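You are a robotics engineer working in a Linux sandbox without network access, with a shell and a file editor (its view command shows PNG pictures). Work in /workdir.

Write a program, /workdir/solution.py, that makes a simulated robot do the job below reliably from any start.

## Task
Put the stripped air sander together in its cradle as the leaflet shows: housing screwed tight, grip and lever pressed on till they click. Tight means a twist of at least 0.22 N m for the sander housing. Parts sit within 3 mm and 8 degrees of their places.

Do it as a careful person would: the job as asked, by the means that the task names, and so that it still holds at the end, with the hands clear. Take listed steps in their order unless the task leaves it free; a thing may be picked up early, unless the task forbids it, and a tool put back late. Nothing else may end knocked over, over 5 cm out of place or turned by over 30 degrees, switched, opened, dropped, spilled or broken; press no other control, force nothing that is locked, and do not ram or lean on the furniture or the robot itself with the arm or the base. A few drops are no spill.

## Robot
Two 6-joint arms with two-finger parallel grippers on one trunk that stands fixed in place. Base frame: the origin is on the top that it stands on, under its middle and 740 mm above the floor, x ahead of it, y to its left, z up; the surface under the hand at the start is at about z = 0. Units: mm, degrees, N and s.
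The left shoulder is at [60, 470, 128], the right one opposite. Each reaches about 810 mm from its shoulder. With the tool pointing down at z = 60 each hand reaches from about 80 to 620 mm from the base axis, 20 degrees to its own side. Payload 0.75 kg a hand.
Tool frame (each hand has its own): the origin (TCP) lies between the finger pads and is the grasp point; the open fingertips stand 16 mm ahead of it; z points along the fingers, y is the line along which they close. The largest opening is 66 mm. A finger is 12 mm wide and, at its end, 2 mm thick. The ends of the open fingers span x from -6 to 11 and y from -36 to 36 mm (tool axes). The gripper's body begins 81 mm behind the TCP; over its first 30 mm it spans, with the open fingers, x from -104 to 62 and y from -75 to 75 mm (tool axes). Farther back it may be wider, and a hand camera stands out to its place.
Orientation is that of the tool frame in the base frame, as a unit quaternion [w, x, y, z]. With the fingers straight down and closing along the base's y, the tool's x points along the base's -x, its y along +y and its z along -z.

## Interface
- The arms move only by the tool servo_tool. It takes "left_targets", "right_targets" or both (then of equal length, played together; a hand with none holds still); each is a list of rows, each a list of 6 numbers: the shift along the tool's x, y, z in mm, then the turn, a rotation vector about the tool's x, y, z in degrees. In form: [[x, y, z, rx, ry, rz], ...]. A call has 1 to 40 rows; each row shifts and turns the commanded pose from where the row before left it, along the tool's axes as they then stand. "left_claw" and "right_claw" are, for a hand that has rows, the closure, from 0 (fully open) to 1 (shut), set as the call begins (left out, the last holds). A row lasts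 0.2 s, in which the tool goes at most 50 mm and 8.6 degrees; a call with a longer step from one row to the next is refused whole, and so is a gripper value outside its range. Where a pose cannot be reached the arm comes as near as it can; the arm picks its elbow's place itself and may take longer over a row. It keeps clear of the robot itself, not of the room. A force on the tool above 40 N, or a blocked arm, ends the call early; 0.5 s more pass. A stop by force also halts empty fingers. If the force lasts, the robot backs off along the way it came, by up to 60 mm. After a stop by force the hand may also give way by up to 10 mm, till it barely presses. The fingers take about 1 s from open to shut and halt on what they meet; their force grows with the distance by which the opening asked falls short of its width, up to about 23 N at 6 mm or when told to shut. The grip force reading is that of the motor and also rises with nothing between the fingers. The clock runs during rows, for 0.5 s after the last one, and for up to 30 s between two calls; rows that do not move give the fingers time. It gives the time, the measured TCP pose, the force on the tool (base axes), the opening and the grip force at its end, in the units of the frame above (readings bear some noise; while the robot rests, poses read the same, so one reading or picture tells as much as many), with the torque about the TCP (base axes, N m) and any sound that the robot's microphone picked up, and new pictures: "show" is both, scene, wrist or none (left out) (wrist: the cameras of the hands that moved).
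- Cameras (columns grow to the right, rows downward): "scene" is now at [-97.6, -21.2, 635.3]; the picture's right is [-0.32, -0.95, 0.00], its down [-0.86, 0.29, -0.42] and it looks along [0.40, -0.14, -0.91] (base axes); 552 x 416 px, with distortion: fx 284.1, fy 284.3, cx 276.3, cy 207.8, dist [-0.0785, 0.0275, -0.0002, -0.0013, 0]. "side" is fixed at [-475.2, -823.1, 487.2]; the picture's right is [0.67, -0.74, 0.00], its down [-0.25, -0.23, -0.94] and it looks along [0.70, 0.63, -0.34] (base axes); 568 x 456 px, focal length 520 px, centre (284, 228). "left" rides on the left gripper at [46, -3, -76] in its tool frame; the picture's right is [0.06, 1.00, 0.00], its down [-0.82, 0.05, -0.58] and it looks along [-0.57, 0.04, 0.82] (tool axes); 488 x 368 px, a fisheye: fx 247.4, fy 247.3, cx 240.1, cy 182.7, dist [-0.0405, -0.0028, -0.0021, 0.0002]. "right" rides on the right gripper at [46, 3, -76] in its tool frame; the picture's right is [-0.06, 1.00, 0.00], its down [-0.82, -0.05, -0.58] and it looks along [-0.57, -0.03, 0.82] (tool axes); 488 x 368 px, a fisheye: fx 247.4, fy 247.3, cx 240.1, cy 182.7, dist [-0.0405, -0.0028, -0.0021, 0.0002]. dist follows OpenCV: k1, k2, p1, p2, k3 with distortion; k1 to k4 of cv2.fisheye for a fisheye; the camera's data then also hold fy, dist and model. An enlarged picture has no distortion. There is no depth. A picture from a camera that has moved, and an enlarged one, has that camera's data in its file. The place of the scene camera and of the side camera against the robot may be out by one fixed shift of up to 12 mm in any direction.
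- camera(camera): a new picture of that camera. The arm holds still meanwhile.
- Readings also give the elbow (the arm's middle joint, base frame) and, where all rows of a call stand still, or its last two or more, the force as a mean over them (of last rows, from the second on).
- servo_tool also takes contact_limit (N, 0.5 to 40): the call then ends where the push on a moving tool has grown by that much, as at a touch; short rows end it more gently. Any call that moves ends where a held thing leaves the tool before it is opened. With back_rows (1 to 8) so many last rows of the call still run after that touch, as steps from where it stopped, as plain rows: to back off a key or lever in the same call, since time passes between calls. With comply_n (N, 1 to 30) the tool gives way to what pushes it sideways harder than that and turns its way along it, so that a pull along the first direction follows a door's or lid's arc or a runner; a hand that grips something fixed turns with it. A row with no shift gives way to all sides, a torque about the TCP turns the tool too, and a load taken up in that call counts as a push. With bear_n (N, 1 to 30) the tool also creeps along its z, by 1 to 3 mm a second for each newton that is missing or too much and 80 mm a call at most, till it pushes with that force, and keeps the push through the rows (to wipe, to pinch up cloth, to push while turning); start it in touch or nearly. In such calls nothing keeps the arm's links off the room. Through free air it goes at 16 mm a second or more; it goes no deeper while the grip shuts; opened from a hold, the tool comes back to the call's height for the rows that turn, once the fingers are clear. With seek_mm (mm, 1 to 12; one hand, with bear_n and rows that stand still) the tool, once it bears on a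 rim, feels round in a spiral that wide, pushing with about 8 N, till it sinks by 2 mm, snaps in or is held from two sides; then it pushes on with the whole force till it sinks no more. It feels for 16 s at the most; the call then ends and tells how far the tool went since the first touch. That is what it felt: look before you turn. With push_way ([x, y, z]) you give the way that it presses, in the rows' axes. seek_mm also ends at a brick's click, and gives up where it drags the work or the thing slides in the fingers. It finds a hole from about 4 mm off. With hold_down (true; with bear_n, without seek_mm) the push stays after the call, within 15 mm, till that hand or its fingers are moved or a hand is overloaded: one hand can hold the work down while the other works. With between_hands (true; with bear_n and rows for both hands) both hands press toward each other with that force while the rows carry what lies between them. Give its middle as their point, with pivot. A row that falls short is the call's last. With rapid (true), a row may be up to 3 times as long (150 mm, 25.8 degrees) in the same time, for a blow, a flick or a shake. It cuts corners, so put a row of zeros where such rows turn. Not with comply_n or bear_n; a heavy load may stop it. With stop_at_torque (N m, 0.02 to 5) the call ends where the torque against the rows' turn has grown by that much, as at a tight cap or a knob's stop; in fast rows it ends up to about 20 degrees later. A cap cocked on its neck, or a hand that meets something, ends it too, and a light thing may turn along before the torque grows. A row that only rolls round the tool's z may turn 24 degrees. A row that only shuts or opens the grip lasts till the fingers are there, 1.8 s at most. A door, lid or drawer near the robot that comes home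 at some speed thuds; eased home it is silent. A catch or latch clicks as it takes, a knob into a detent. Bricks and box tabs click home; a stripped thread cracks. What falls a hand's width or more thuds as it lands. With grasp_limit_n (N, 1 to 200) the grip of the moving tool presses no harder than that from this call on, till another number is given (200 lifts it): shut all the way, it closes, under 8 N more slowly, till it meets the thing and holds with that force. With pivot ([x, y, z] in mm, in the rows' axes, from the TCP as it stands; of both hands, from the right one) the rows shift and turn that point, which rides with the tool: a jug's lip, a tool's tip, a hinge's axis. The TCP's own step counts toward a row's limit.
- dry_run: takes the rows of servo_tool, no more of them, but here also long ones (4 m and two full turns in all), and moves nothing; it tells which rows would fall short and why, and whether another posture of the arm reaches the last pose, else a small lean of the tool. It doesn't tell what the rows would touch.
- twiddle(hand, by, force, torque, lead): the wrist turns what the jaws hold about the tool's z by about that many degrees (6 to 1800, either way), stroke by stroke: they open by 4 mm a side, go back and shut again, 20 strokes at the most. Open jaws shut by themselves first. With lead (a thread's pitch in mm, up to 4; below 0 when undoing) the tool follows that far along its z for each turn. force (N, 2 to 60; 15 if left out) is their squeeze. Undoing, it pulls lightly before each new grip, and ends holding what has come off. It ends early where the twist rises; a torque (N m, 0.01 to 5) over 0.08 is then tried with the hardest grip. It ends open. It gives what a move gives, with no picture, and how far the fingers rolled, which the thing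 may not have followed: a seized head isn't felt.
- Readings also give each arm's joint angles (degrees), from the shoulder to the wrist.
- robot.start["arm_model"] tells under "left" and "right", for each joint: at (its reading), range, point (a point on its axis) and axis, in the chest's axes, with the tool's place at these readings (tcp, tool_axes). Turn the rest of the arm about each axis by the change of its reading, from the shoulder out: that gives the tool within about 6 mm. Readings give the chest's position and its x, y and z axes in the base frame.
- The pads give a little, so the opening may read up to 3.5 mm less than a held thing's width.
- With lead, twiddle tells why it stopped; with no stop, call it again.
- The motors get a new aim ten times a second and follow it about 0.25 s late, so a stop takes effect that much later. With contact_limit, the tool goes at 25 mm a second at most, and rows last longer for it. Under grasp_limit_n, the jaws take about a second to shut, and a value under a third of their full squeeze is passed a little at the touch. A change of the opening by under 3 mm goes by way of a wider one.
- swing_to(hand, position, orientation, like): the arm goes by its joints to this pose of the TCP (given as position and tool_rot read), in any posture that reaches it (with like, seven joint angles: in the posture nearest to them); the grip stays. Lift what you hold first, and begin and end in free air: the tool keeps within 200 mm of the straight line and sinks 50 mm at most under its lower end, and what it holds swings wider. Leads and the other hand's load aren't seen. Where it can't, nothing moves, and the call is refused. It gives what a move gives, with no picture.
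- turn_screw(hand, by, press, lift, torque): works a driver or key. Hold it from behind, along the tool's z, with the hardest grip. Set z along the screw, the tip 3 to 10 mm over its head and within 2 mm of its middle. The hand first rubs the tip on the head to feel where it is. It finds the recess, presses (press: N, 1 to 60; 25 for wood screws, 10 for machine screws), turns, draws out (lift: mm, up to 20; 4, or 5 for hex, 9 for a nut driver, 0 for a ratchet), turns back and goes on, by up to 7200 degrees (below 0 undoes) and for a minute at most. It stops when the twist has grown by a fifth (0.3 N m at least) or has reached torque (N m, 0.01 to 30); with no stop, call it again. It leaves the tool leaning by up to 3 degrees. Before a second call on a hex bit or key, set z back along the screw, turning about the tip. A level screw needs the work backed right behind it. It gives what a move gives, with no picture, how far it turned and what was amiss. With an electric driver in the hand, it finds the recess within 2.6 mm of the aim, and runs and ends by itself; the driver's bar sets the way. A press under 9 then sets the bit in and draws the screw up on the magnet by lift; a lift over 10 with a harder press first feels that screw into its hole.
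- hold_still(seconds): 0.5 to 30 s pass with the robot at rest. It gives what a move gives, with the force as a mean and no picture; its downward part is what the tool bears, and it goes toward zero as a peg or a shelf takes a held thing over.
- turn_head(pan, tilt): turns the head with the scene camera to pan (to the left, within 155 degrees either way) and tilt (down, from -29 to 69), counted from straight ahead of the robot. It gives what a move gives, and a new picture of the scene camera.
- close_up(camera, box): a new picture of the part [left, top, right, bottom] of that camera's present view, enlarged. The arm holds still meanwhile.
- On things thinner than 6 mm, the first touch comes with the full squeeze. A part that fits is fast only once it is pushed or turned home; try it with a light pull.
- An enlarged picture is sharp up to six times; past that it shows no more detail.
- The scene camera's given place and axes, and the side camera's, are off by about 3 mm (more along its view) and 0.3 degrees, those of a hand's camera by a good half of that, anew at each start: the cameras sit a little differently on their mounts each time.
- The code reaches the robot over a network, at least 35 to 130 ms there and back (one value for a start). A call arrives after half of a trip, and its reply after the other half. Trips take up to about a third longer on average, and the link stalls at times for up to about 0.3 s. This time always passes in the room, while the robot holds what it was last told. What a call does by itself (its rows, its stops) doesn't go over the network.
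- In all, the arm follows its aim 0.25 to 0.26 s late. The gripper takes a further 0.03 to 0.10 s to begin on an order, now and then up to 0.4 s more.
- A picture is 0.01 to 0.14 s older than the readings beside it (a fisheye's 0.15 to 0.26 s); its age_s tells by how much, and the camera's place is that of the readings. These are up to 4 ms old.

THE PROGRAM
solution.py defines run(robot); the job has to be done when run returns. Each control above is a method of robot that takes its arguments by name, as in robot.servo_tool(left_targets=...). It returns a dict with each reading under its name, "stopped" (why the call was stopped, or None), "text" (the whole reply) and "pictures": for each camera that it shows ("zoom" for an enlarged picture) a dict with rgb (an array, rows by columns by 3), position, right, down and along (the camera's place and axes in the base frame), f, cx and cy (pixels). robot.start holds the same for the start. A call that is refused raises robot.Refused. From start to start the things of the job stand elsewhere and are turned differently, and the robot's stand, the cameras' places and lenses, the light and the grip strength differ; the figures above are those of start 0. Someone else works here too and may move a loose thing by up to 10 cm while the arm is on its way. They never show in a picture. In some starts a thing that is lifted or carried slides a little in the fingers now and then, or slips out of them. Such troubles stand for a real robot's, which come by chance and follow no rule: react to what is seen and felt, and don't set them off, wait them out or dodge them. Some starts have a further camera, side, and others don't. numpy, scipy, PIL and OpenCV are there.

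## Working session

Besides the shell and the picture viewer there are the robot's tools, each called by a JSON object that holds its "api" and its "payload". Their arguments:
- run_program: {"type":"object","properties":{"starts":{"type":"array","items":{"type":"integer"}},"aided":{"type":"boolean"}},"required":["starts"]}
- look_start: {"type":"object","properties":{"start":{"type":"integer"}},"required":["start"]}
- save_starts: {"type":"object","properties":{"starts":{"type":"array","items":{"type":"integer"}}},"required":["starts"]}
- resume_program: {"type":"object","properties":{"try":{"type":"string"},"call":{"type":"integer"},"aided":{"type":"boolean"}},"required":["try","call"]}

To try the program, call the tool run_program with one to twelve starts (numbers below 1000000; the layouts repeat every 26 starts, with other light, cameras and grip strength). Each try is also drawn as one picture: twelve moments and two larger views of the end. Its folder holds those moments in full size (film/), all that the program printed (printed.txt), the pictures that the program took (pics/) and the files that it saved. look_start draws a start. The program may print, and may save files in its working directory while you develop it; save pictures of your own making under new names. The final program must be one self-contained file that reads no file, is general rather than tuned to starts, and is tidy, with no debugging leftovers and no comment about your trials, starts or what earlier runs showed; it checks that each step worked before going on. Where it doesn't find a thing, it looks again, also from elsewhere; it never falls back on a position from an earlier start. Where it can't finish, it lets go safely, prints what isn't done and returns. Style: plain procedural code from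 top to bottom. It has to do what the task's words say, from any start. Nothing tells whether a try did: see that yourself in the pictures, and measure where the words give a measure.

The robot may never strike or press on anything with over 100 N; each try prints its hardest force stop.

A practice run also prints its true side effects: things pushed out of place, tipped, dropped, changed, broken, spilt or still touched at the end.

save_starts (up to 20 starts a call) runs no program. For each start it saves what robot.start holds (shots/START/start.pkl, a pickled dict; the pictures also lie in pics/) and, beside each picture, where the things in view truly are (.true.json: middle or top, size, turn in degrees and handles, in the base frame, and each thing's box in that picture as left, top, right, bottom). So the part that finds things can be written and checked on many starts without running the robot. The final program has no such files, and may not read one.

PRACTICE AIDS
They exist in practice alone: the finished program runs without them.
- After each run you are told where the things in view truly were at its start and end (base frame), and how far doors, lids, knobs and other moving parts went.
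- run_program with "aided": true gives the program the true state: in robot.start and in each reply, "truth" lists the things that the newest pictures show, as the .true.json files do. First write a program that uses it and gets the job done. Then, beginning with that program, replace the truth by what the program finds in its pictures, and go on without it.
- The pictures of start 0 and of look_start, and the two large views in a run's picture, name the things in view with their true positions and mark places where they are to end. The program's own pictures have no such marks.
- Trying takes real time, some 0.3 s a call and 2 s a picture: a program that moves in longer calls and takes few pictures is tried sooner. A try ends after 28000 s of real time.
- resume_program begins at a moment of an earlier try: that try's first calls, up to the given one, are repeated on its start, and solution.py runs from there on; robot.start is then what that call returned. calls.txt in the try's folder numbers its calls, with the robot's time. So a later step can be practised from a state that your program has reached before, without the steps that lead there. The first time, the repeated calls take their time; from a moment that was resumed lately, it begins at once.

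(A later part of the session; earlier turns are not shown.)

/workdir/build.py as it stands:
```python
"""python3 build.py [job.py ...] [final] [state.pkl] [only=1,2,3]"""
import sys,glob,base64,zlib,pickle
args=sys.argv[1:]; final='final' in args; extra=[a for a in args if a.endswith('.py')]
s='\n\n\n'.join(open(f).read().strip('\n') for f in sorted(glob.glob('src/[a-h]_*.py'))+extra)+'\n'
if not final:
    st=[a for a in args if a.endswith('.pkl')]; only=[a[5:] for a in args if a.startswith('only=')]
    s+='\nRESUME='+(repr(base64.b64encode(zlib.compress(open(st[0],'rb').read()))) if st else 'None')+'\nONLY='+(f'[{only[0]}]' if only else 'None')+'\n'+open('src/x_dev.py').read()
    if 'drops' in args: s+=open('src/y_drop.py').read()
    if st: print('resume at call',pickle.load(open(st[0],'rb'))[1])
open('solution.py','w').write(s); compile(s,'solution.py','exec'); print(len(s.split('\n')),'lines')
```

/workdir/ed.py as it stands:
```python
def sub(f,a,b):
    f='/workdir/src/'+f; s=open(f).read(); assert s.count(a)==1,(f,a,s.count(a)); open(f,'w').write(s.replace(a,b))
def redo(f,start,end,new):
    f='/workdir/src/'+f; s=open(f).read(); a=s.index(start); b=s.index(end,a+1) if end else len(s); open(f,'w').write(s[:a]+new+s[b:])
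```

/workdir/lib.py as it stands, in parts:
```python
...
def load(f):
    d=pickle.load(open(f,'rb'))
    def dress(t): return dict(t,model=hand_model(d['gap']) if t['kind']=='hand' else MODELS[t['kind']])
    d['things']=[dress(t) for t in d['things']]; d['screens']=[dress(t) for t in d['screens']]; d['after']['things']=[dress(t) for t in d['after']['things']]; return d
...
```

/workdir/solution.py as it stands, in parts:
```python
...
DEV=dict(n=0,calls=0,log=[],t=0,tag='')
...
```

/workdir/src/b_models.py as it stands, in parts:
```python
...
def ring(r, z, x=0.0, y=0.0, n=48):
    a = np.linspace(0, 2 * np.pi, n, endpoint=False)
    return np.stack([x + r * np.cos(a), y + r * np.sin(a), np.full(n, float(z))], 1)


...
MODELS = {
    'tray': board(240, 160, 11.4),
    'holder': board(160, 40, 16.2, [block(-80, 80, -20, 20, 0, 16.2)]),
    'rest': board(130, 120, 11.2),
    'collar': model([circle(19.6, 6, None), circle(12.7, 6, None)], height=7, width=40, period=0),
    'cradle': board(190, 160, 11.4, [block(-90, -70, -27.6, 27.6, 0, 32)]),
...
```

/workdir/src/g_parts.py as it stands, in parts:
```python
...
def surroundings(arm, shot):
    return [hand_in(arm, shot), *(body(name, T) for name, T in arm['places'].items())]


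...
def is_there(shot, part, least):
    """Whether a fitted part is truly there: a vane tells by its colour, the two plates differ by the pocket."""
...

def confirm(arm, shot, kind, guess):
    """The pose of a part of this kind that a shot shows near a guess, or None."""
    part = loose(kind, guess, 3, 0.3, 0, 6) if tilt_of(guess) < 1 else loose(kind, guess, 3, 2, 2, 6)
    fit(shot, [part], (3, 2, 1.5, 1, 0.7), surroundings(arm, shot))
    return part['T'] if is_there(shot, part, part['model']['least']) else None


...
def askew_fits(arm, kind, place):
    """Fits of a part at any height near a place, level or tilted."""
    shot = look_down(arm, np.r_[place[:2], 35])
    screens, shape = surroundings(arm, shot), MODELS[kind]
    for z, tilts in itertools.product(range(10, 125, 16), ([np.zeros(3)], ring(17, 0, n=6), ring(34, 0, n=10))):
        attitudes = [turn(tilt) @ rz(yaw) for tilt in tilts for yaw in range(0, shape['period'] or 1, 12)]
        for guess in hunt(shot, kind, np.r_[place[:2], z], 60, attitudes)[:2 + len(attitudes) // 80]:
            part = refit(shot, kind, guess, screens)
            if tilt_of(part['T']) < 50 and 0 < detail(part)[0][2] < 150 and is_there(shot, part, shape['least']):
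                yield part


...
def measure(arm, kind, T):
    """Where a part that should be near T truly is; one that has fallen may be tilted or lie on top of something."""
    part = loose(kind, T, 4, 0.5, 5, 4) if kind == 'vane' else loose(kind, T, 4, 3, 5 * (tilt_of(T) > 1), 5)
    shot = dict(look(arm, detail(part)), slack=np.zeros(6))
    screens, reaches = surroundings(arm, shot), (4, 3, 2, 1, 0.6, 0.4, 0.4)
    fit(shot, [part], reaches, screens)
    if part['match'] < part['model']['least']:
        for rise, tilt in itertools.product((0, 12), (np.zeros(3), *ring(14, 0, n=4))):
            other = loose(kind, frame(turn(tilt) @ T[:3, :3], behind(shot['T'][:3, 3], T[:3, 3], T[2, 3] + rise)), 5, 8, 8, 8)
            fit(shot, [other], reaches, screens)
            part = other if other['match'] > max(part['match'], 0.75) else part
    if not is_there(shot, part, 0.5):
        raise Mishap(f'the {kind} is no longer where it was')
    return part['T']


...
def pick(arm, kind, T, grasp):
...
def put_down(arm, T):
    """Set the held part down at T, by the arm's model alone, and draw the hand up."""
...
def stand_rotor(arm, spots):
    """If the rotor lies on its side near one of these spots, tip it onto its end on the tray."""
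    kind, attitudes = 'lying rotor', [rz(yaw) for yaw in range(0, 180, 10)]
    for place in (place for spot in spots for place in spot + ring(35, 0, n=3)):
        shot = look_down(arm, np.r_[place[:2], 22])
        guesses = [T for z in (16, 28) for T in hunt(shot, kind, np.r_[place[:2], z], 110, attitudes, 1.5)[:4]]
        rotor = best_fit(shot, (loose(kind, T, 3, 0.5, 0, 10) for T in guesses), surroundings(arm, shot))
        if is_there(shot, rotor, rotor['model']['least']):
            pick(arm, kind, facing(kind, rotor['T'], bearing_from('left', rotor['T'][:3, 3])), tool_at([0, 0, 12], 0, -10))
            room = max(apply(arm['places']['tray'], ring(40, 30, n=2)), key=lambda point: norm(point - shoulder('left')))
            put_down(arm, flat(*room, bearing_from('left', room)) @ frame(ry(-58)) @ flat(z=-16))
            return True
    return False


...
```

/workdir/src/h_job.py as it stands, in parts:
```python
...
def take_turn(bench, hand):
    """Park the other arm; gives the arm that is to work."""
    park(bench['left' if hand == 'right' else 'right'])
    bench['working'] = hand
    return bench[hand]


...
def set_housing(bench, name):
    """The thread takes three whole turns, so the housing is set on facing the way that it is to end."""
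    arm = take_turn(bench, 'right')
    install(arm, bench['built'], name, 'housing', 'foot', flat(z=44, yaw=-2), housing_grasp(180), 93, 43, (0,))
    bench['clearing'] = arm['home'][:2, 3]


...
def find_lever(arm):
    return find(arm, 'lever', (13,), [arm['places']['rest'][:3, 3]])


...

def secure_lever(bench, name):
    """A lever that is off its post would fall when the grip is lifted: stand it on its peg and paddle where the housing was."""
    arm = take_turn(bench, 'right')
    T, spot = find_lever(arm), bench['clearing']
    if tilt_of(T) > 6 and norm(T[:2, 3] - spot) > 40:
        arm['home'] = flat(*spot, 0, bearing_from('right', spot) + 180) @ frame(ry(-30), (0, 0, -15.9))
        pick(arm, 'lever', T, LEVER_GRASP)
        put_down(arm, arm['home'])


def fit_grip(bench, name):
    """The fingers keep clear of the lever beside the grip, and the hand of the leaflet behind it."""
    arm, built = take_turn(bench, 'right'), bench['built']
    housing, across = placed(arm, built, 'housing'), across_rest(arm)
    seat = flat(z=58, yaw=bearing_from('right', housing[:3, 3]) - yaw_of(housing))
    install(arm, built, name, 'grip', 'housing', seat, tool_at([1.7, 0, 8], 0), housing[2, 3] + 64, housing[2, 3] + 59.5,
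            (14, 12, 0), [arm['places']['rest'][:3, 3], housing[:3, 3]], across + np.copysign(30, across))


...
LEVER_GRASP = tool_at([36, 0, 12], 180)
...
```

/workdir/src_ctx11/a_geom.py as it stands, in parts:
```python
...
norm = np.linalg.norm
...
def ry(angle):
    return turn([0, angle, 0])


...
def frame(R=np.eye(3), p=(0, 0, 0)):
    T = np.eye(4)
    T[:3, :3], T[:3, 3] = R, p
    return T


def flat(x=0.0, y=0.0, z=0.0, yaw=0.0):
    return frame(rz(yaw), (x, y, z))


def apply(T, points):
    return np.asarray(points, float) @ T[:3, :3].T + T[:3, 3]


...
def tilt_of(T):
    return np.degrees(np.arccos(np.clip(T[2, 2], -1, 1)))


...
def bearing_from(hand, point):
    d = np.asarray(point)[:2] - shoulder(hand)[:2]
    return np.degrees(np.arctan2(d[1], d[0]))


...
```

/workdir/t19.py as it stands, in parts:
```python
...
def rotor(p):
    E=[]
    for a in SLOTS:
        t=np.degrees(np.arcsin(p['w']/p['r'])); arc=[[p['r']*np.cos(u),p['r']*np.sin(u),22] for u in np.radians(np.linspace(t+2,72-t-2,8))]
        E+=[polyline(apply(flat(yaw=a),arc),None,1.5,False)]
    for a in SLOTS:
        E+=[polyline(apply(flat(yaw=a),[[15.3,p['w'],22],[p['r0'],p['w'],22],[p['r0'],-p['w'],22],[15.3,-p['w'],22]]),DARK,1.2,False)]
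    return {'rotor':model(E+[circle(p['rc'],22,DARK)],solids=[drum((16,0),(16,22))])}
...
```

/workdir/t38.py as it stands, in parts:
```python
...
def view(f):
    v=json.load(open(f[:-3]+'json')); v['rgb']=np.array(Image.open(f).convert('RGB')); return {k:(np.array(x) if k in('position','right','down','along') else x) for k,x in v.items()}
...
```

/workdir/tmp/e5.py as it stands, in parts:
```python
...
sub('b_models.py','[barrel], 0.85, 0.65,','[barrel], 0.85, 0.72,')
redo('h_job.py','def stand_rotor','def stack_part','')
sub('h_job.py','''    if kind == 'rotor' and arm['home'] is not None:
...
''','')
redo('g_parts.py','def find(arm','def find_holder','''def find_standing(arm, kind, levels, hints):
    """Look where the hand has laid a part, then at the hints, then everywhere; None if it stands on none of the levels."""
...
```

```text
                                                                                                                                                                                                                                                                                                                                                                                                                                                                                                                                                                                                                                                                                                                                                                                                                                                                                                                                                                                                                                                                                                                                                                                                                                                                                                                                                                                                                                                                                                                                                                                                         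                                                                                                                                                                                                                                                                                                                                                                                                                                                                                                                                                                                                                                                                                                                                                                                                                                                  
real 384 | laid ([291.0, 140.0, 16.0], 90) | found [164.   149.91  17.96] ([164.0, 146.0, 23.0], 180) | end ([212.0, 119.0, 29.0], 180)

start 166: the program ran to its end; ended at 246 s after 162 calls; force stops 0; side effects: none; picture: runs/049_start166/film.png
truly, at the start (base frame, mm): ball bearing middle [185.0, 159.0, 22.0], turned -108.0 degrees; ball bearing middle [209.0, 235.0, 22.0], turned -108.0 degrees; bronze end plate middle [234.0, 311.0, 23.0], turned -78.0 degrees; motor cylinder middle [285.0, 210.0, 29.0], turned -83.0 degrees; slotted rotor middle [261.0, 134.0, 29.0], turned -98.0 degrees; bronze end plate middle [310.0, 286.0, 23.0], turned -148.0 degrees; rotor vane middle [166.0, -128.0, 21.0], turned -91.0 degrees; rotor vane middle [166.0, -160.0, 21.0], turned -91.0 degrees; rotor vane middle [165.0, -192.0, 21.0], turned -91.0 degrees; rotor vane middle [165.0, -224.0, 21.0], turned -91.0 degrees; rotor vane middle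 [164.0, -256.0, 21.0], turned -91.0 degrees; sander housing middle [375.0, -270.0, 32.0], turned -81.0 degrees; palm grip middle [385.0, -433.0, 24.0], turned -80.0 degrees; paddle lever middle [318.0, -444.0, 36.0], turned -80.0 degrees; sander foot middle [270.0, -38.0, 47.0], turned -90.0 degrees; motor parts board middle [247.0, 222.0, 9.0], turned -108.0 degrees
truly, at the end (base frame, mm): ball bearing middle [185.0, 158.0, 22.0], turned -108.0 degrees; ball bearing middle [209.0, 234.0, 22.0], turned -108.0 degrees; bronze end plate middle [234.0, 311.0, 23.0], turned -78.0 degrees; motor cylinder middle [286.0, 210.0, 29.0], turned -83.0 degrees; slotted rotor middle [261.0, 135.0, 29.0], turned -170.0 degrees; bronze end plate middle [310.0, 286.0, 23.0], turned -148.0 degrees; rotor vane middle [166.0, -128.0, 21.0], turned -91.0 degrees; rotor vane middle [166.0, -160.0, 21.0], turned -91.0 degrees; rotor vane middle [165.0, -192.0, 21.0], turned -91.0 degrees; rotor vane middle [165.0, -224.0, 21.0], turned -91.0 degrees; rotor vane middle [164.0, -256.0, 21.0], turned -91.0 degrees; sander housing middle [375.0, -270.0, 32.0], turned -81.0 degrees; palm grip middle [385.0, -433.0, 24.0], turned -80.0 degrees; paddle lever middle [318.0, -444.0, 36.0], turned -80.0 degrees; lever rest middle [356.0, -438.0, 28.0], turned -80.0 degrees; leaflet middle [558.0, -441.0, 133.0], turned -85.0 degrees
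                                                                                                                                                                                                                                                                                                                                                                                                                                                                                                                                                                                                                                                                                                                                                                                                                                                                                                                                                                                                                                                                                                                                                                                                                                                                                                                                                                                                                                                                                                                                                                                                                                                                                                                                                                                                                                                                                                                                                                                                                                                                                                                                                                                                                                                                                                                                                                                                                                                           
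real 350 | laid ([242.0, 189.0, 28.0], 90) | found [238.26 199.67  17.95] ([237.0, 199.0, 23.0], 180) | end ([261.0, 135.0, 29.0], 180)

start 169: the program ran to its end; ended at 242 s after 159 calls; force stops 0; side effects: none; picture: runs/049_start169/film.png
truly, at the start (base frame, mm): ball bearing middle [235.0, 111.0, 22.0], turned -92.0 degrees; ball bearing middle [238.0, 191.0, 22.0], turned -92.0 degrees; bronze end plate middle [241.0, 270.0, 23.0], turned -62.0 degrees; motor cylinder middle [317.0, 188.0, 29.0], turned -67.0 degrees; slotted rotor middle [315.0, 108.0, 29.0], turned -82.0 degrees; bronze end plate middle [320.0, 268.0, 23.0], turned -132.0 degrees; rotor vane middle [107.0, -186.0, 21.0], turned -51.0 degrees; rotor vane middle [127.0, -211.0, 21.0], turned -51.0 degrees; rotor vane middle [147.0, -235.0, 21.0], turned -51.0 degrees; rotor vane middle [167.0, -260.0, 21.0], turned -51.0 degrees; rotor vane middle [187.0, -285.0, 21.0], turned -51.0 degrees; sander housing middle [321.0, -292.0, 32.0], turned -75.0 degrees; palm grip middle [337.0, -449.0, 24.0], turned -89.0 degrees; paddle lever middle [269.0, -449.0, 36.0], turned -89.0 degrees; lever rest middle [307.0, -449.0, 28.0], turned -89.0 degrees; motor parts board middle [277.0, 189.0, 9.0], turned -92.0 degrees
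truly, at the end (base frame, mm): ball bearing middle [235.0, 110.0, 22.0], turned -92.0 degrees; ball bearing middle [238.0, 190.0, 22.0], turned -92.0 degrees; bronze end plate middle [241.0, 270.0, 23.0], turned -62.0 degrees; motor cylinder middle [317.0, 187.0, 29.0], turned -67.0 degrees; slotted rotor middle [313.0, 107.0, 29.0], turned 135.0 degrees; bronze end plate middle [320.0, 267.0, 23.0], turned -132.0 degrees; rotor vane middle [107.0, -186.0, 21.0], turned -51.0 degrees; rotor vane middle [127.0, -211.0, 21.0], turned -51.0 degrees; rotor vane middle [147.0, -235.0, 21.0], turned -51.0 degrees; rotor vane middle [167.0, -260.0, 21.0], turned -51.0 degrees; rotor vane middle [187.0, -285.0, 21.0], turned -51.0 degrees; sander housing middle [321.0, -292.0, 32.0], turned -75.0 degrees; palm grip middle [337.0, -449.0, 24.0], turned -89.0 degrees; paddle lever middle [269.0, -449.0, 36.0], turned -89.0 degrees; lever rest middle [307.0, -449.0, 28.0], turned -89.0 degrees; leaflet middle [587.0, -410.0, 133.0], turned -70.0 degrees
                                                                                                                                                                                                                                                                                                                                                                                                                                                                                                                                                                                                                                                                                                                                                                                                                                                                                                                                                                                                                                                                                                                                                                                                                                                                                                                                                                                        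                                                                                                                                                                                                                                                                                                                                                                                                                                                                                                                                                                                                                                                                                                                                                                                                                                                                                                                                                                                                                                                                   
real 341 | laid ([283.0, 232.0, 28.0], 90) | found [273.71 156.5   17.95] ([269.0, 156.0, 23.0], 180) | end ([313.0, 107.0, 29.0], 180)

start 171: the program ran to its end; ended at 251 s after 159 calls; force stops 0; side effects: none; picture: runs/049_start171/film.png
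truly, at the start (base frame, mm): ball bearing middle [162.0, 158.0, 22.0], turned -122.0 degrees; ball bearing middle [205.0, 226.0, 22.0], turned -122.0 degrees; bronze end plate middle [248.0, 293.0, 23.0], turned -92.0 degrees; motor cylinder middle [273.0, 183.0, 29.0], turned -97.0 degrees; slotted rotor middle [230.0, 115.0, 29.0], turned -112.0 degrees; bronze end plate middle [315.0, 251.0, 23.0], turned -162.0 degrees; rotor vane middle [130.0, -168.0, 21.0], turned -68.0 degrees; rotor vane middle [142.0, -198.0, 21.0], turned -68.0 degrees; sander housing middle [388.0, -230.0, 32.0], turned -80.0 degrees; palm grip middle [385.0, -421.0, 24.0], turned -101.0 degrees; paddle lever middle [319.0, -406.0, 36.0], turned -101.0 degrees; sander foot middle [270.0, -37.0, 47.0], turned -90.0 degrees; motor parts board middle [239.0, 204.0, 9.0], turned -122.0 degrees; lever rest middle [356.0, -415.0, 28.0], turned -101.0 degrees; vane holder middle [118.0, -139.0, 9.0], turned -68.0 degrees; leaflet middle [635.0, -429.0, 133.0], turned -97.0 degrees
truly, at the end (base frame, mm): ball bearing middle [163.0, 158.0, 22.0], turned -122.0 degrees; ball bearing middle [205.0, 225.0, 22.0], turned -122.0 degrees; bronze end plate middle [248.0, 293.0, 23.0], turned -92.0 degrees; motor cylinder middle [273.0, 183.0, 29.0], turned -98.0 degrees; slotted rotor middle [230.0, 115.0, 29.0], turned 176.0 degrees; bronze end plate middle [315.0, 251.0, 23.0], turned -162.0 degrees; rotor vane middle [95.0, -79.0, 21.0], turned -68.0 degrees; rotor vane middle [107.0, -109.0, 21.0], turned -68.0 degrees; rotor vane middle [118.0, -139.0, 21.0], turned -68.0 degrees; rotor vane middle [130.0, -168.0, 21.0], turned -68.0 degrees; rotor vane middle [142.0, -198.0, 21.0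], turned -68.0 degrees; sander housing middle [388.0, -230.0, 32.0], turned -80.0 degrees; palm grip middle [385.0, -421.0, 24.0], turned -101.0 degrees; paddle lever middle [319.0, -406.0, 36.0], turned -101.0 degrees; lever rest middle [356.0, -415.0, 28.0], turned -101.0 degrees; motor parts board middle [239.0, 204.0, 9.0], turned -122.0 degrees
                                                                                                                                                                                                                                                                                                                                                                                                                                                                                                                                                                                                                                                                                                                                                                                                                                                                                                                                                                                                                                                                                                                                                                                                                                                                                                                                                                                                                                                                                                                                                                                                                                                                                                                                                                                                                                                                                                                                                                                                                                                                                                                               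                                                                                                                                                                                                                                                                                                                            
real 355 | laid ([267.0, 245.0, 28.0], 90) | found [218.92 186.28  17.98] ([219.0, 181.0, 23.0], 180) | end ([230.0, 115.0, 29.0], 180)

start 174: the program ran to its end; ended at 328 s after 218 calls; force stops 0; side effects: none; picture: runs/049_start174/film.png
truly, at the start (base frame, mm): ball bearing middle [320.0, 139.0, 22.0], turned -64.0 degrees; ball bearing middle [285.0, 210.0, 22.0], turned -64.0 degrees; bronze end plate middle [250.0, 282.0, 23.0], turned -34.0 degrees; motor cylinder middle [356.0, 246.0, 29.0], turned -39.0 degrees; slotted rotor middle [392.0, 174.0, 29.0], turned -54.0 degrees; bronze end plate middle [321.0, 317.0, 23.0], turned -104.0 degrees; rotor vane middle [178.0, -172.0, 21.0], turned -98.0 degrees; rotor vane middle [174.0, -204.0, 21.0], turned -98.0 degrees; rotor vane middle [170.0, -235.0, 21.0], turned -98.0 degrees; rotor vane middle [165.0, -267.0, 21.0], turned -98.0 degrees; rotor vane middle [161.0, -299.0, 21.0], turned -98.0 degrees; sander housing middle [286.0, -203.0, 32.0], turned -99.0 degrees; palm grip middle [392.0, -419.0, 24.0], turned -79.0 degrees; paddle lever middle [325.0, -431.0, 36.0], turned -79.0 degrees; sander foot middle [270.0, -38.0, 47.0], turned -90.0 degrees; motor parts board middle [321.0, 228.0, 9.0], turned -64.0 degrees
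truly, at the end (base frame, mm): ball bearing middle [320.0, 138.0, 22.0], turned -64.0 degrees; ball bearing middle [285.0, 210.0, 22.0], turned -64.0 degrees; bronze end plate middle [250.0, 282.0, 23.0], turned -34.0 degrees; motor cylinder middle [361.0, 248.0, 29.0], turned -40.0 degrees; slotted rotor middle [393.0, 174.0, 29.0], turned 90.0 degrees; bronze end plate middle [322.0, 317.0, 23.0], turned -104.0 degrees; rotor vane middle [178.0, -172.0, 21.0], turned -98.0 degrees; rotor vane middle [174.0, -204.0, 21.0], turned -98.0 degrees; rotor vane middle [170.0, -235.0, 21.0], turned -98.0 degrees; rotor vane middle [165.0, -267.0, 21.0], turned -98.0 degrees; rotor vane middle [161.0, -299.0, 21.0], turned -98.0 degrees; sander housing middle [286.0, -203.0, 32.0], turned -99.0 degrees; palm grip middle [392.0, -419.0, 24.0], turned -79.0 degrees; paddle lever middle [325.0, -431.0, 36.0], turned -79.0 degrees; lever rest middle [362.0, -425.0, 28.0], turned -79.0 degrees; motor parts board middle [321.0, 227.0, 9.0], turned -64.0 degrees
                                                                                                                                                                                                                                                                                                                                                                                                                                                                                                                                                                                                                                                                                                                                                                                                                                                                                                                                                                                                                                                                                                                                                                                                                                                                                                                                                                                  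                                                                                                                                                                                                                                                                                                                                                                                                                                                                                                                                                                                                                                                                                                                                                                                                                                                                                                                                                                                                            
real 458 | laid ([309.0, 269.0, 28.0], 90) | fetch rotor c116: cannot get the fingers round the lying rotor | found [331.19 197.87  17.97] ([336.0, 198.0, 23.0], 0) | end ([393.0, 174.0, 29.0], 0)
```

```bash
cd /workdir && for s in 71 97; do echo "--- $s"; awk '/== step 4/,0' runs/049_start$s/printed.txt | grep -v "m0\.[0-6]" | grep -v "^ *$" | cut -c1-200 | awk '{k=$2; n[k]++; if (n[k]<=2 || $1 !~ /^\[f/) print}' | head -48; done; grep -A14 "== step 2" runs/049_start174/printed.txt | head -0; grep -B6 "cannot get" runs/049_start174/printed.txt | cut -c1-250 | head -7
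```

```text
--- 71
== step 4 at call 149 t 203.6
   [f053_lever c166]  lever m0.70/50 [-2.73  2.14  0.01  0.    0.   -5.77]
== step 5 at call 169 t 227.1
   [f054_grip c172]  grip m0.90/230 [-0.08  0.35 -0.14  0.    0.    0.  ]
   [f055_grip c175]  grip m0.93/230 [-0.23 -0.13 -0.92  0.    0.    0.  ]
   settle c177 True [1.2 0.5 3.5] [-0.9 -0.2  0.6] [-0.1 -0.   0.3]
   lower to 20.9 c181 True [-0.9 -0.4 13.9] [-0.6 -0.4  5.9] [-0.1 -0.5  1.8] [-0.7 -0.5 -0.4] [-0.2  0.   0.2] F [0.9, 0.2, 2.7]
   take_hold c183 56.2
   [f056_housing c188] [-0.15  0.31  0.29 -0.07  0.06 -0.01] cradle m1.00/83  foot m0.95/55 [ 0.06 -0.16  0.    0.    0.    0.  ] housing m0.80/221 [-0.17 -0.06 -0.92  0.   -0.    0.18]
   [f057_grip c188]  grip m0.85/213 [-1.97 -0.26 -0.94 -0.08 -0.38  0.  ]
   check_held c188 (array([ 5.07, -0.13, 23.87]), array([-0.01,  0.01, -1.  ]), 56.2)
   settle c190 True [0.3 0.7 3.5] [-0.4 -0.2  1.3] [ 0.1  0.1 -0. ]
   lower to 103.6 c194 True [-0.4 -0.2  6.3] [-0.7 -0.4  2.5] [-0.3 -0.3  0.5] [-0.2 -0.2  0. ] [ 0.   0.2 -0.2] F [-1.2, -0.2, 2.4]
   <servo_tool c195> | heard: snap
   press_home c195 (True, np.float64(102.7), [0.3, 2.0, 7.1])
== step 6 at call 201 t 272.7
   [f062_lever c218]  lever m0.71/48 [-2.94  1.94  0.    0.    0.   -5.02]
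== step 7 at call 221 t 296.0
   [f610_lever c262]  lever m0.70/160 [ 0.1  -0.02 -0.1   0.   -0.13 -0.08]
   [f613_lever c262]  lever m0.96/197 [ -3.2   -3.36  12.28 -12.1    8.89   1.07]
   [f785_lever c265]  lever m0.70/159 [-0.6  -0.98 -0.44  1.24 -0.39  1.51]
   [f786_lever c265]  lever m0.70/159 [-0.05 -0.13 -0.35 -0.2   0.08  0.01]
   [f961_lever c268]  lever m0.70/197 [ 0.37 -0.42  2.87  0.58 -0.11  2.02]
   [f962_lever c268]  lever m0.75/197 [-0.87  0.27 -0.05  0.29  1.18  0.47]
   <servo_tool c269> | right hand out of reach, approached as far as the arm can: row 16 (row 16: the arm would meet the robot's body; short by 10.0 mm and 0.0 degrees)
   [f1137_lever c271]  lever m0.74/197 [ 0.19  0.64  2.32 -1.39  0.46 -0.19]
   settle c273 True [-1.9 -0.3  0.3] [-0.8 -0.1  1.5] [-0.6  0.3 -0.1]
   lower to 30.1 c277 False [-1.8 -3.8 32.4] [-3.5 -8.2 26. ] [ -3.8 -10.8  20.6] [ -4.1 -10.9  20.5] [-0.7  0.3  0. ] F [0.4, 1.4, 2.0]
lever: cannot get the fingers round the lever
real 650 | housing c58: the housing is no longer where it was | housing ([201.0, -502.0, 24.0], 39) | securing the lever ([201.0, -502.0, 24.0], 39) | grip ([207.0, -497.0, 21.0], 34) | lever rest ([2
--- 97
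== step 4 at call 120 t 152.8
   [f596_lever c158]  lever m0.81/197 [ 1.37 -0.85  2.11  2.29  2.21  1.73]
   [f597_lever c158]  lever m0.81/197 [-0.73  0.47  2.67 -0.29  1.02 -0.16]
   [f772_lever c161]  lever m0.87/197 [-1.06  1.06 17.18 -2.85  5.91  2.11]
   [f773_lever c161]  lever m0.91/197 [-0.69  0.1   1.07 -0.37  1.42 -0.41]
   [f941_lever c164]  lever m0.70/197 [ 0.36  0.83  1.99  1.89 -0.68 -0.12]
   [f948_lever c164]  lever m0.91/197 [-1.96  0.79 11.66  3.18  5.55  1.45]
   [f1112_lever c167]  lever m0.83/197 [-0.32  1.25  0.3  -0.97  1.7  -1.1 ]
   settle c168 True [0.8 0.1 3.5] [ 0.1 -0.3 -0.2]
   lower to 31.9 c177 True [-2.4 -2.9 31.5] [-6.1 -6.7 25.8] [ -9.5 -10.4  19.3] [-12.6 -13.8  13.4] [-16.1 -17.5   6.4] [-18.6 -19.5   3. ] [-19.4 -20.1   1.4] [-20.1 -20.6   0.8] [-20.4 -20.8  -0.8]
   take_hold c179 23.4
   settle c182 True [ 0.3 -0.1  3.5] [ 0.3 -0.1  0. ]
   lower to -16.9 c185 False [ 0.9  0.9 11.4] [ 1.4  1.3 10.1] [1.8 1.9 9.4] [ 1.1 -0.1  0.6] F [-0.5, -2.6, 14.6]
   wiggle c186 (3,)
   lower to -16.9 c187 False [1.7 2.4 9. ] [1.4 0.1 0.6] F [-2.5, -2.8, 19.6]
   wiggle c188 (5,)
   lower to -16.9 c189 False [3.  3.3 8.5] [ 1.7 -0.1  0.7] F [-1.6, -4.4, 26.2]
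== step 5 at call 195 t 311.0
   [f1113_grip c198]  grip m1.00/230 [ 0.8   0.09 -0.06  0.    0.    0.  ]
   [f1114_grip c201]  grip m0.97/230 [ 0.16  0.45 -0.46  0.    0.    0.  ]
   settle c202 True [ 1.  -0.2  3.4] [-0.1 -0.2  0.3]
   lower to 21.5 c206 True [ 0.9 -0.2 16.4] [ 0.8 -0.2  8.6] [ 0.5 -0.2  1.5] [ 0.4 -0.2 -0.6] [-0.1 -0.1  0.2] F [1.5, 0.6, 2.0]
   take_hold c208 56.5
   [f1115_housing c213] [ 0.21  0.44  0.06 -0.16 -0.02  0.05] cradle m0.94/81  foot m0.98/53 [0.25 0.16 0.   0.   0.   0.  ] housing m0.94/212 [ 0.03  0.35 -1.09  0.   -0.    0.83]
   [f1116_grip c213]  grip m0.88/230 [-0.52  0.38  0.02 -0.2   0.37 -0.  ]
   check_held c213 (array([ 4.65,  0.08, 22.52]), array([ 0., -0., -1.]), 56.5)
   settle c215 True [-0.1  0.8  3.3] [-0.1  0.1  1.2] [0.3 0.  0.1]
   lower to 103.8 c219 True [-0.2 -0.3  6.3] [-0.2 -0.3  3.4] [-0.3 -0.2  0.8] [-0.  -0.3  0.1] [ 0.3 -0.   0.1] F [0.6, 1.3, 3.4]
   <servo_tool c220> | heard: snap
   press_home c220 (True, np.float64(102.6), [-0.6, 2.5, 5.4])
== step 6 at call 226 t 353.8
   [f1309_lever c261]  lever m0.74/197 [ 0.32 -1.71  3.5   3.27 -1.9  -3.86]
   [f1310_lever c261]  lever m0.73/197 [-0.07 -0.    2.81  0.68 -0.19  0.57]
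== step 7 at call 267 t 416.9
   [f1670_lever c290]  lever m0.80/40 [-1.26 -0.95 -0.01  0.    0.   -4.56]
lever: the lever is no longer where it was
real 739 | housing c58: the housing is no longer where it was | housing ([201.0, -502.0, 24.0], 39) | securing the lever ([284.0, -229.0, 10.0], 21) | grip ([284.0, -229.0, 10.0], 21) | lever rest ([2
   [f041_lyingrotor c106]  lying rotor m0.46/234 [-1.85  0.8   0.03  0.    0.   -1.08]
   [f042_lyingrotor c106]  lying rotor m0.47/234 [-1.82  2.3   0.02  0.    0.    8.68]
   [f043_lyingrotor c106]  lying rotor m0.87/231 [ 0.34  0.05  0.01  0.    0.   -3.41]
   [f044_lyingrotor c109]  lying rotor m0.87/234 [-0.62 -0.53  0.21  0.    0.    0.12]
   settle c112 True [ 0.2 -1.7  3.6] [-0.7  1.2  1.6] [ 0.7 -0.3 -0.7] [-0.2 -0.1  0.4]
   lower to 24.4 c116 False [ 1.  -0.5 22.2] [ 0.8 -0.4 14.6] [ 0.8 -0.5  6.8] [ 1.2 -1.   5.4] [-0.3 -0.4  0.4] F [-1.4, 2.8, 12.7]
fetch rotor: cannot get the fingers round the lying rotor
```

```bash
cd /workdir && cat > tmp/e6.py <<'E'
from ed import *
sub('g_parts.py','''def confirm(arm, shot, kind, guess):''','''def is_found(shot, part):
    """Whether a search has truly found a part: much of it has to be in view."""
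    shape = part['model']
    return part['seen'] > sum(len(edge[0]) for edge in shape['edges']) / 2 and is_there(shot, part, shape['least'])


def confirm(arm, shot, kind, guess):''')
sub('g_parts.py',"if is_there(shot, part, part['model']['least']) else None","if is_found(shot, part) else None")
sub('g_parts.py',"and is_there(shot, part, shape['least']):\n                yield","and is_found(shot, part):\n                yield")
sub('g_parts.py',"if is_there(shot, rotor, rotor['model']['least']):","if is_found(shot, rotor):")
sub('g_parts.py',"    if part['match'] < part['model']['least']:\n        for rise","    if part['match'] < (0.85 if tilt_of(T) > 6 else part['model']['least']):\n        for rise")
sub('g_parts.py',"    screens, shape = surroundings(arm, shot), MODELS[kind]\n","    screens = surroundings(arm, shot)\n")
sub('g_parts.py',"range(0, shape['period'] or 1, 12)]","range(0, MODELS[kind]['period'] or 1, 12)]")
sub('h_job.py',"    bench['clearing'] = arm['home'][:2, 3]\n","")
redo('h_job.py','def secure_lever','def fit_grip','''def clearing(places):
    """A spot on the table between the cradle and the rest, as far from the boards as may be."""
    outlines = np.vstack([apply(T, MODELS[name]['edges'][0][0]) for name, T in places.items()])
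    spots = (places['cradle'][:3, 3] + places['rest'][:3, 3]) / 2 + ring(50, 0, n=8)
    return max(spots, key=lambda spot: norm(outlines - spot, axis=1).min())[:2]


def secure_lever(bench, name):
    """A lever that is off its post may topple when the grip is lifted: stand it aside on its peg and paddle."""
    arm = take_turn(bench, 'right')
    T, spot = find_lever(arm), clearing(arm['places'])
    if tilt_of(T) > 6 and norm(T[:2, 3] - spot) > 40:
        arm['home'] = flat(*spot, 0, bearing_from('right', spot) + 180) @ frame(ry(-30), (0, 0, -15.9))
        pick(arm, 'lever', T, LEVER_GRASP)
        put_down(arm, arm['home'])


''')
E
PYTHONPATH=$PYTHONPATH:. python3 tmp/e6.py; cat > tmp/s1.py <<'E'
from lib import *
import re,collections
full={k:sum(len(e[0]) for e in m['edges']) for k,m in MODELS.items()}; print(full)
seen=collections.defaultdict(list)
for pr in glob.glob('runs/045_start*/printed.txt')+glob.glob('runs/041_start*/printed.txt'):
    for l in open(pr):
        m=re.match(r'\s+\[(f\d+_\w+) c(\d+)\]\s+([a-z ]+) m([\d.]+)/(\d+)',l)
        if m and m[3] in full and float(m[4])>MODELS[m[3]]['least']: seen[m[3]].append(int(m[5])/max(full[m[3]],1))
for k,v in seen.items(): print(k,len(v),np.sort(v)[:8])
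for s in (71,97): 
    b=pickle.load(open(f'runs/049_start{s}/state_4.pkl','rb'))[2]; print(clearing(b['right']['places']))
E
PYTHONPATH=$PYTHONPATH:. python3 tmp/s1.py
```

```text
{'tray': 200, 'holder': 100, 'rest': 125, 'collar': 128, 'cradle': 175, 'foot': 280, 'bearing': 101, 'lower plate': 139, 'upper plate': 174, 'cylinder': 193, 'rotor': 158, 'lying rotor': 77, 'vane': 8, 'lying vane': 0, 'vane on edge': 0, 'housing': 202, 'grip': 110, 'lever': 197}
cradle 17 [1. 1. 1. 1. 1. 1. 1. 1.]
tray 17 [1. 1. 1. 1. 1. 1. 1. 1.]
holder 105 [1. 1. 1. 1. 1. 1. 1. 1.]
rest 17 [1. 1. 1. 1. 1. 1. 1. 1.]
bearing 102 [0.72 0.78 0.78 0.78 0.78 0.79 0.79 0.79]
lower plate 51 [1.61 1.62 1.62 1.62 1.63 1.63 1.67 1.68]
upper plate 118 [1.63 1.63 1.63 1.7  1.7  1.7  1.7  1.7 ]
cylinder 49 [1.69 1.7  1.7  1.7  1.7  1.71 1.71 1.71]
rotor 48 [0.84 0.84 0.85 0.87 0.87 0.87 0.87 0.87]
vane 178 [2.25 2.62 2.62 2.75 3.   3.   3.12 3.12]
housing 175 [1.58 1.61 1.68 1.69 1.7  1.7  1.7  1.7 ]
lever 60 [0.8 0.8 0.8 0.8 0.8 0.8 0.8 0.8]
grip 36 [1.92 1.96 1.97 1.98 1.98 1.99 1.99 2.  ]
collar 6 [1. 1. 1. 1. 1. 1.]
lying vane 26 [ 91.  91.  91. 105. 105. 105. 105. 105.]
vane on edge 16 [ 67.  68.  68. 105. 105. 105. 105. 105.]
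[ 296.83 -303.81]
[ 295.52 -301.4 ]
```

```bash
cd /workdir && python3 build.py final && cp solution.py final_B.py && rm -rf src_ctx11 && cp -r src src_ctx11 && python3 - <<'E'
import ast,re
s=open('solution.py').read(); t=ast.parse(s)
names=[n.name for n in t.body if isinstance(n,(ast.FunctionDef,ast.ClassDef))]
print('unused',[n for n in names if len(re.findall(r'\b'+n+r'\b',s))<2]); print('dups',[n for n in set(names) if names.count(n)>1]); print(max(map(len,s.split('\n'))), re.findall(r'.*(?:DEV|pickle|open\(|truth).*',s))
import builtins
defined=set(names)|set(dir(builtins))|{n.id for n in ast.walk(t) if isinstance(n,ast.Name) and isinstance(n.ctx,ast.Store)}|{a.arg for a in ast.walk(t) if isinstance(a,ast.arg)}|{(a.asname or a.name) for n in ast.walk(t) if isinstance(n,(ast.Import,ast.ImportFrom)) for a in n.names}|{n.name for n in ast.walk(t) if isinstance(n,(ast.FunctionDef,ast.ExceptHandler))}
print('undefined',{n.id for n in ast.walk(t) if isinstance(n,ast.Name)}-defined)
E
```

```text
1613 lines
unused []
dups []
132 []
undefined set()
```

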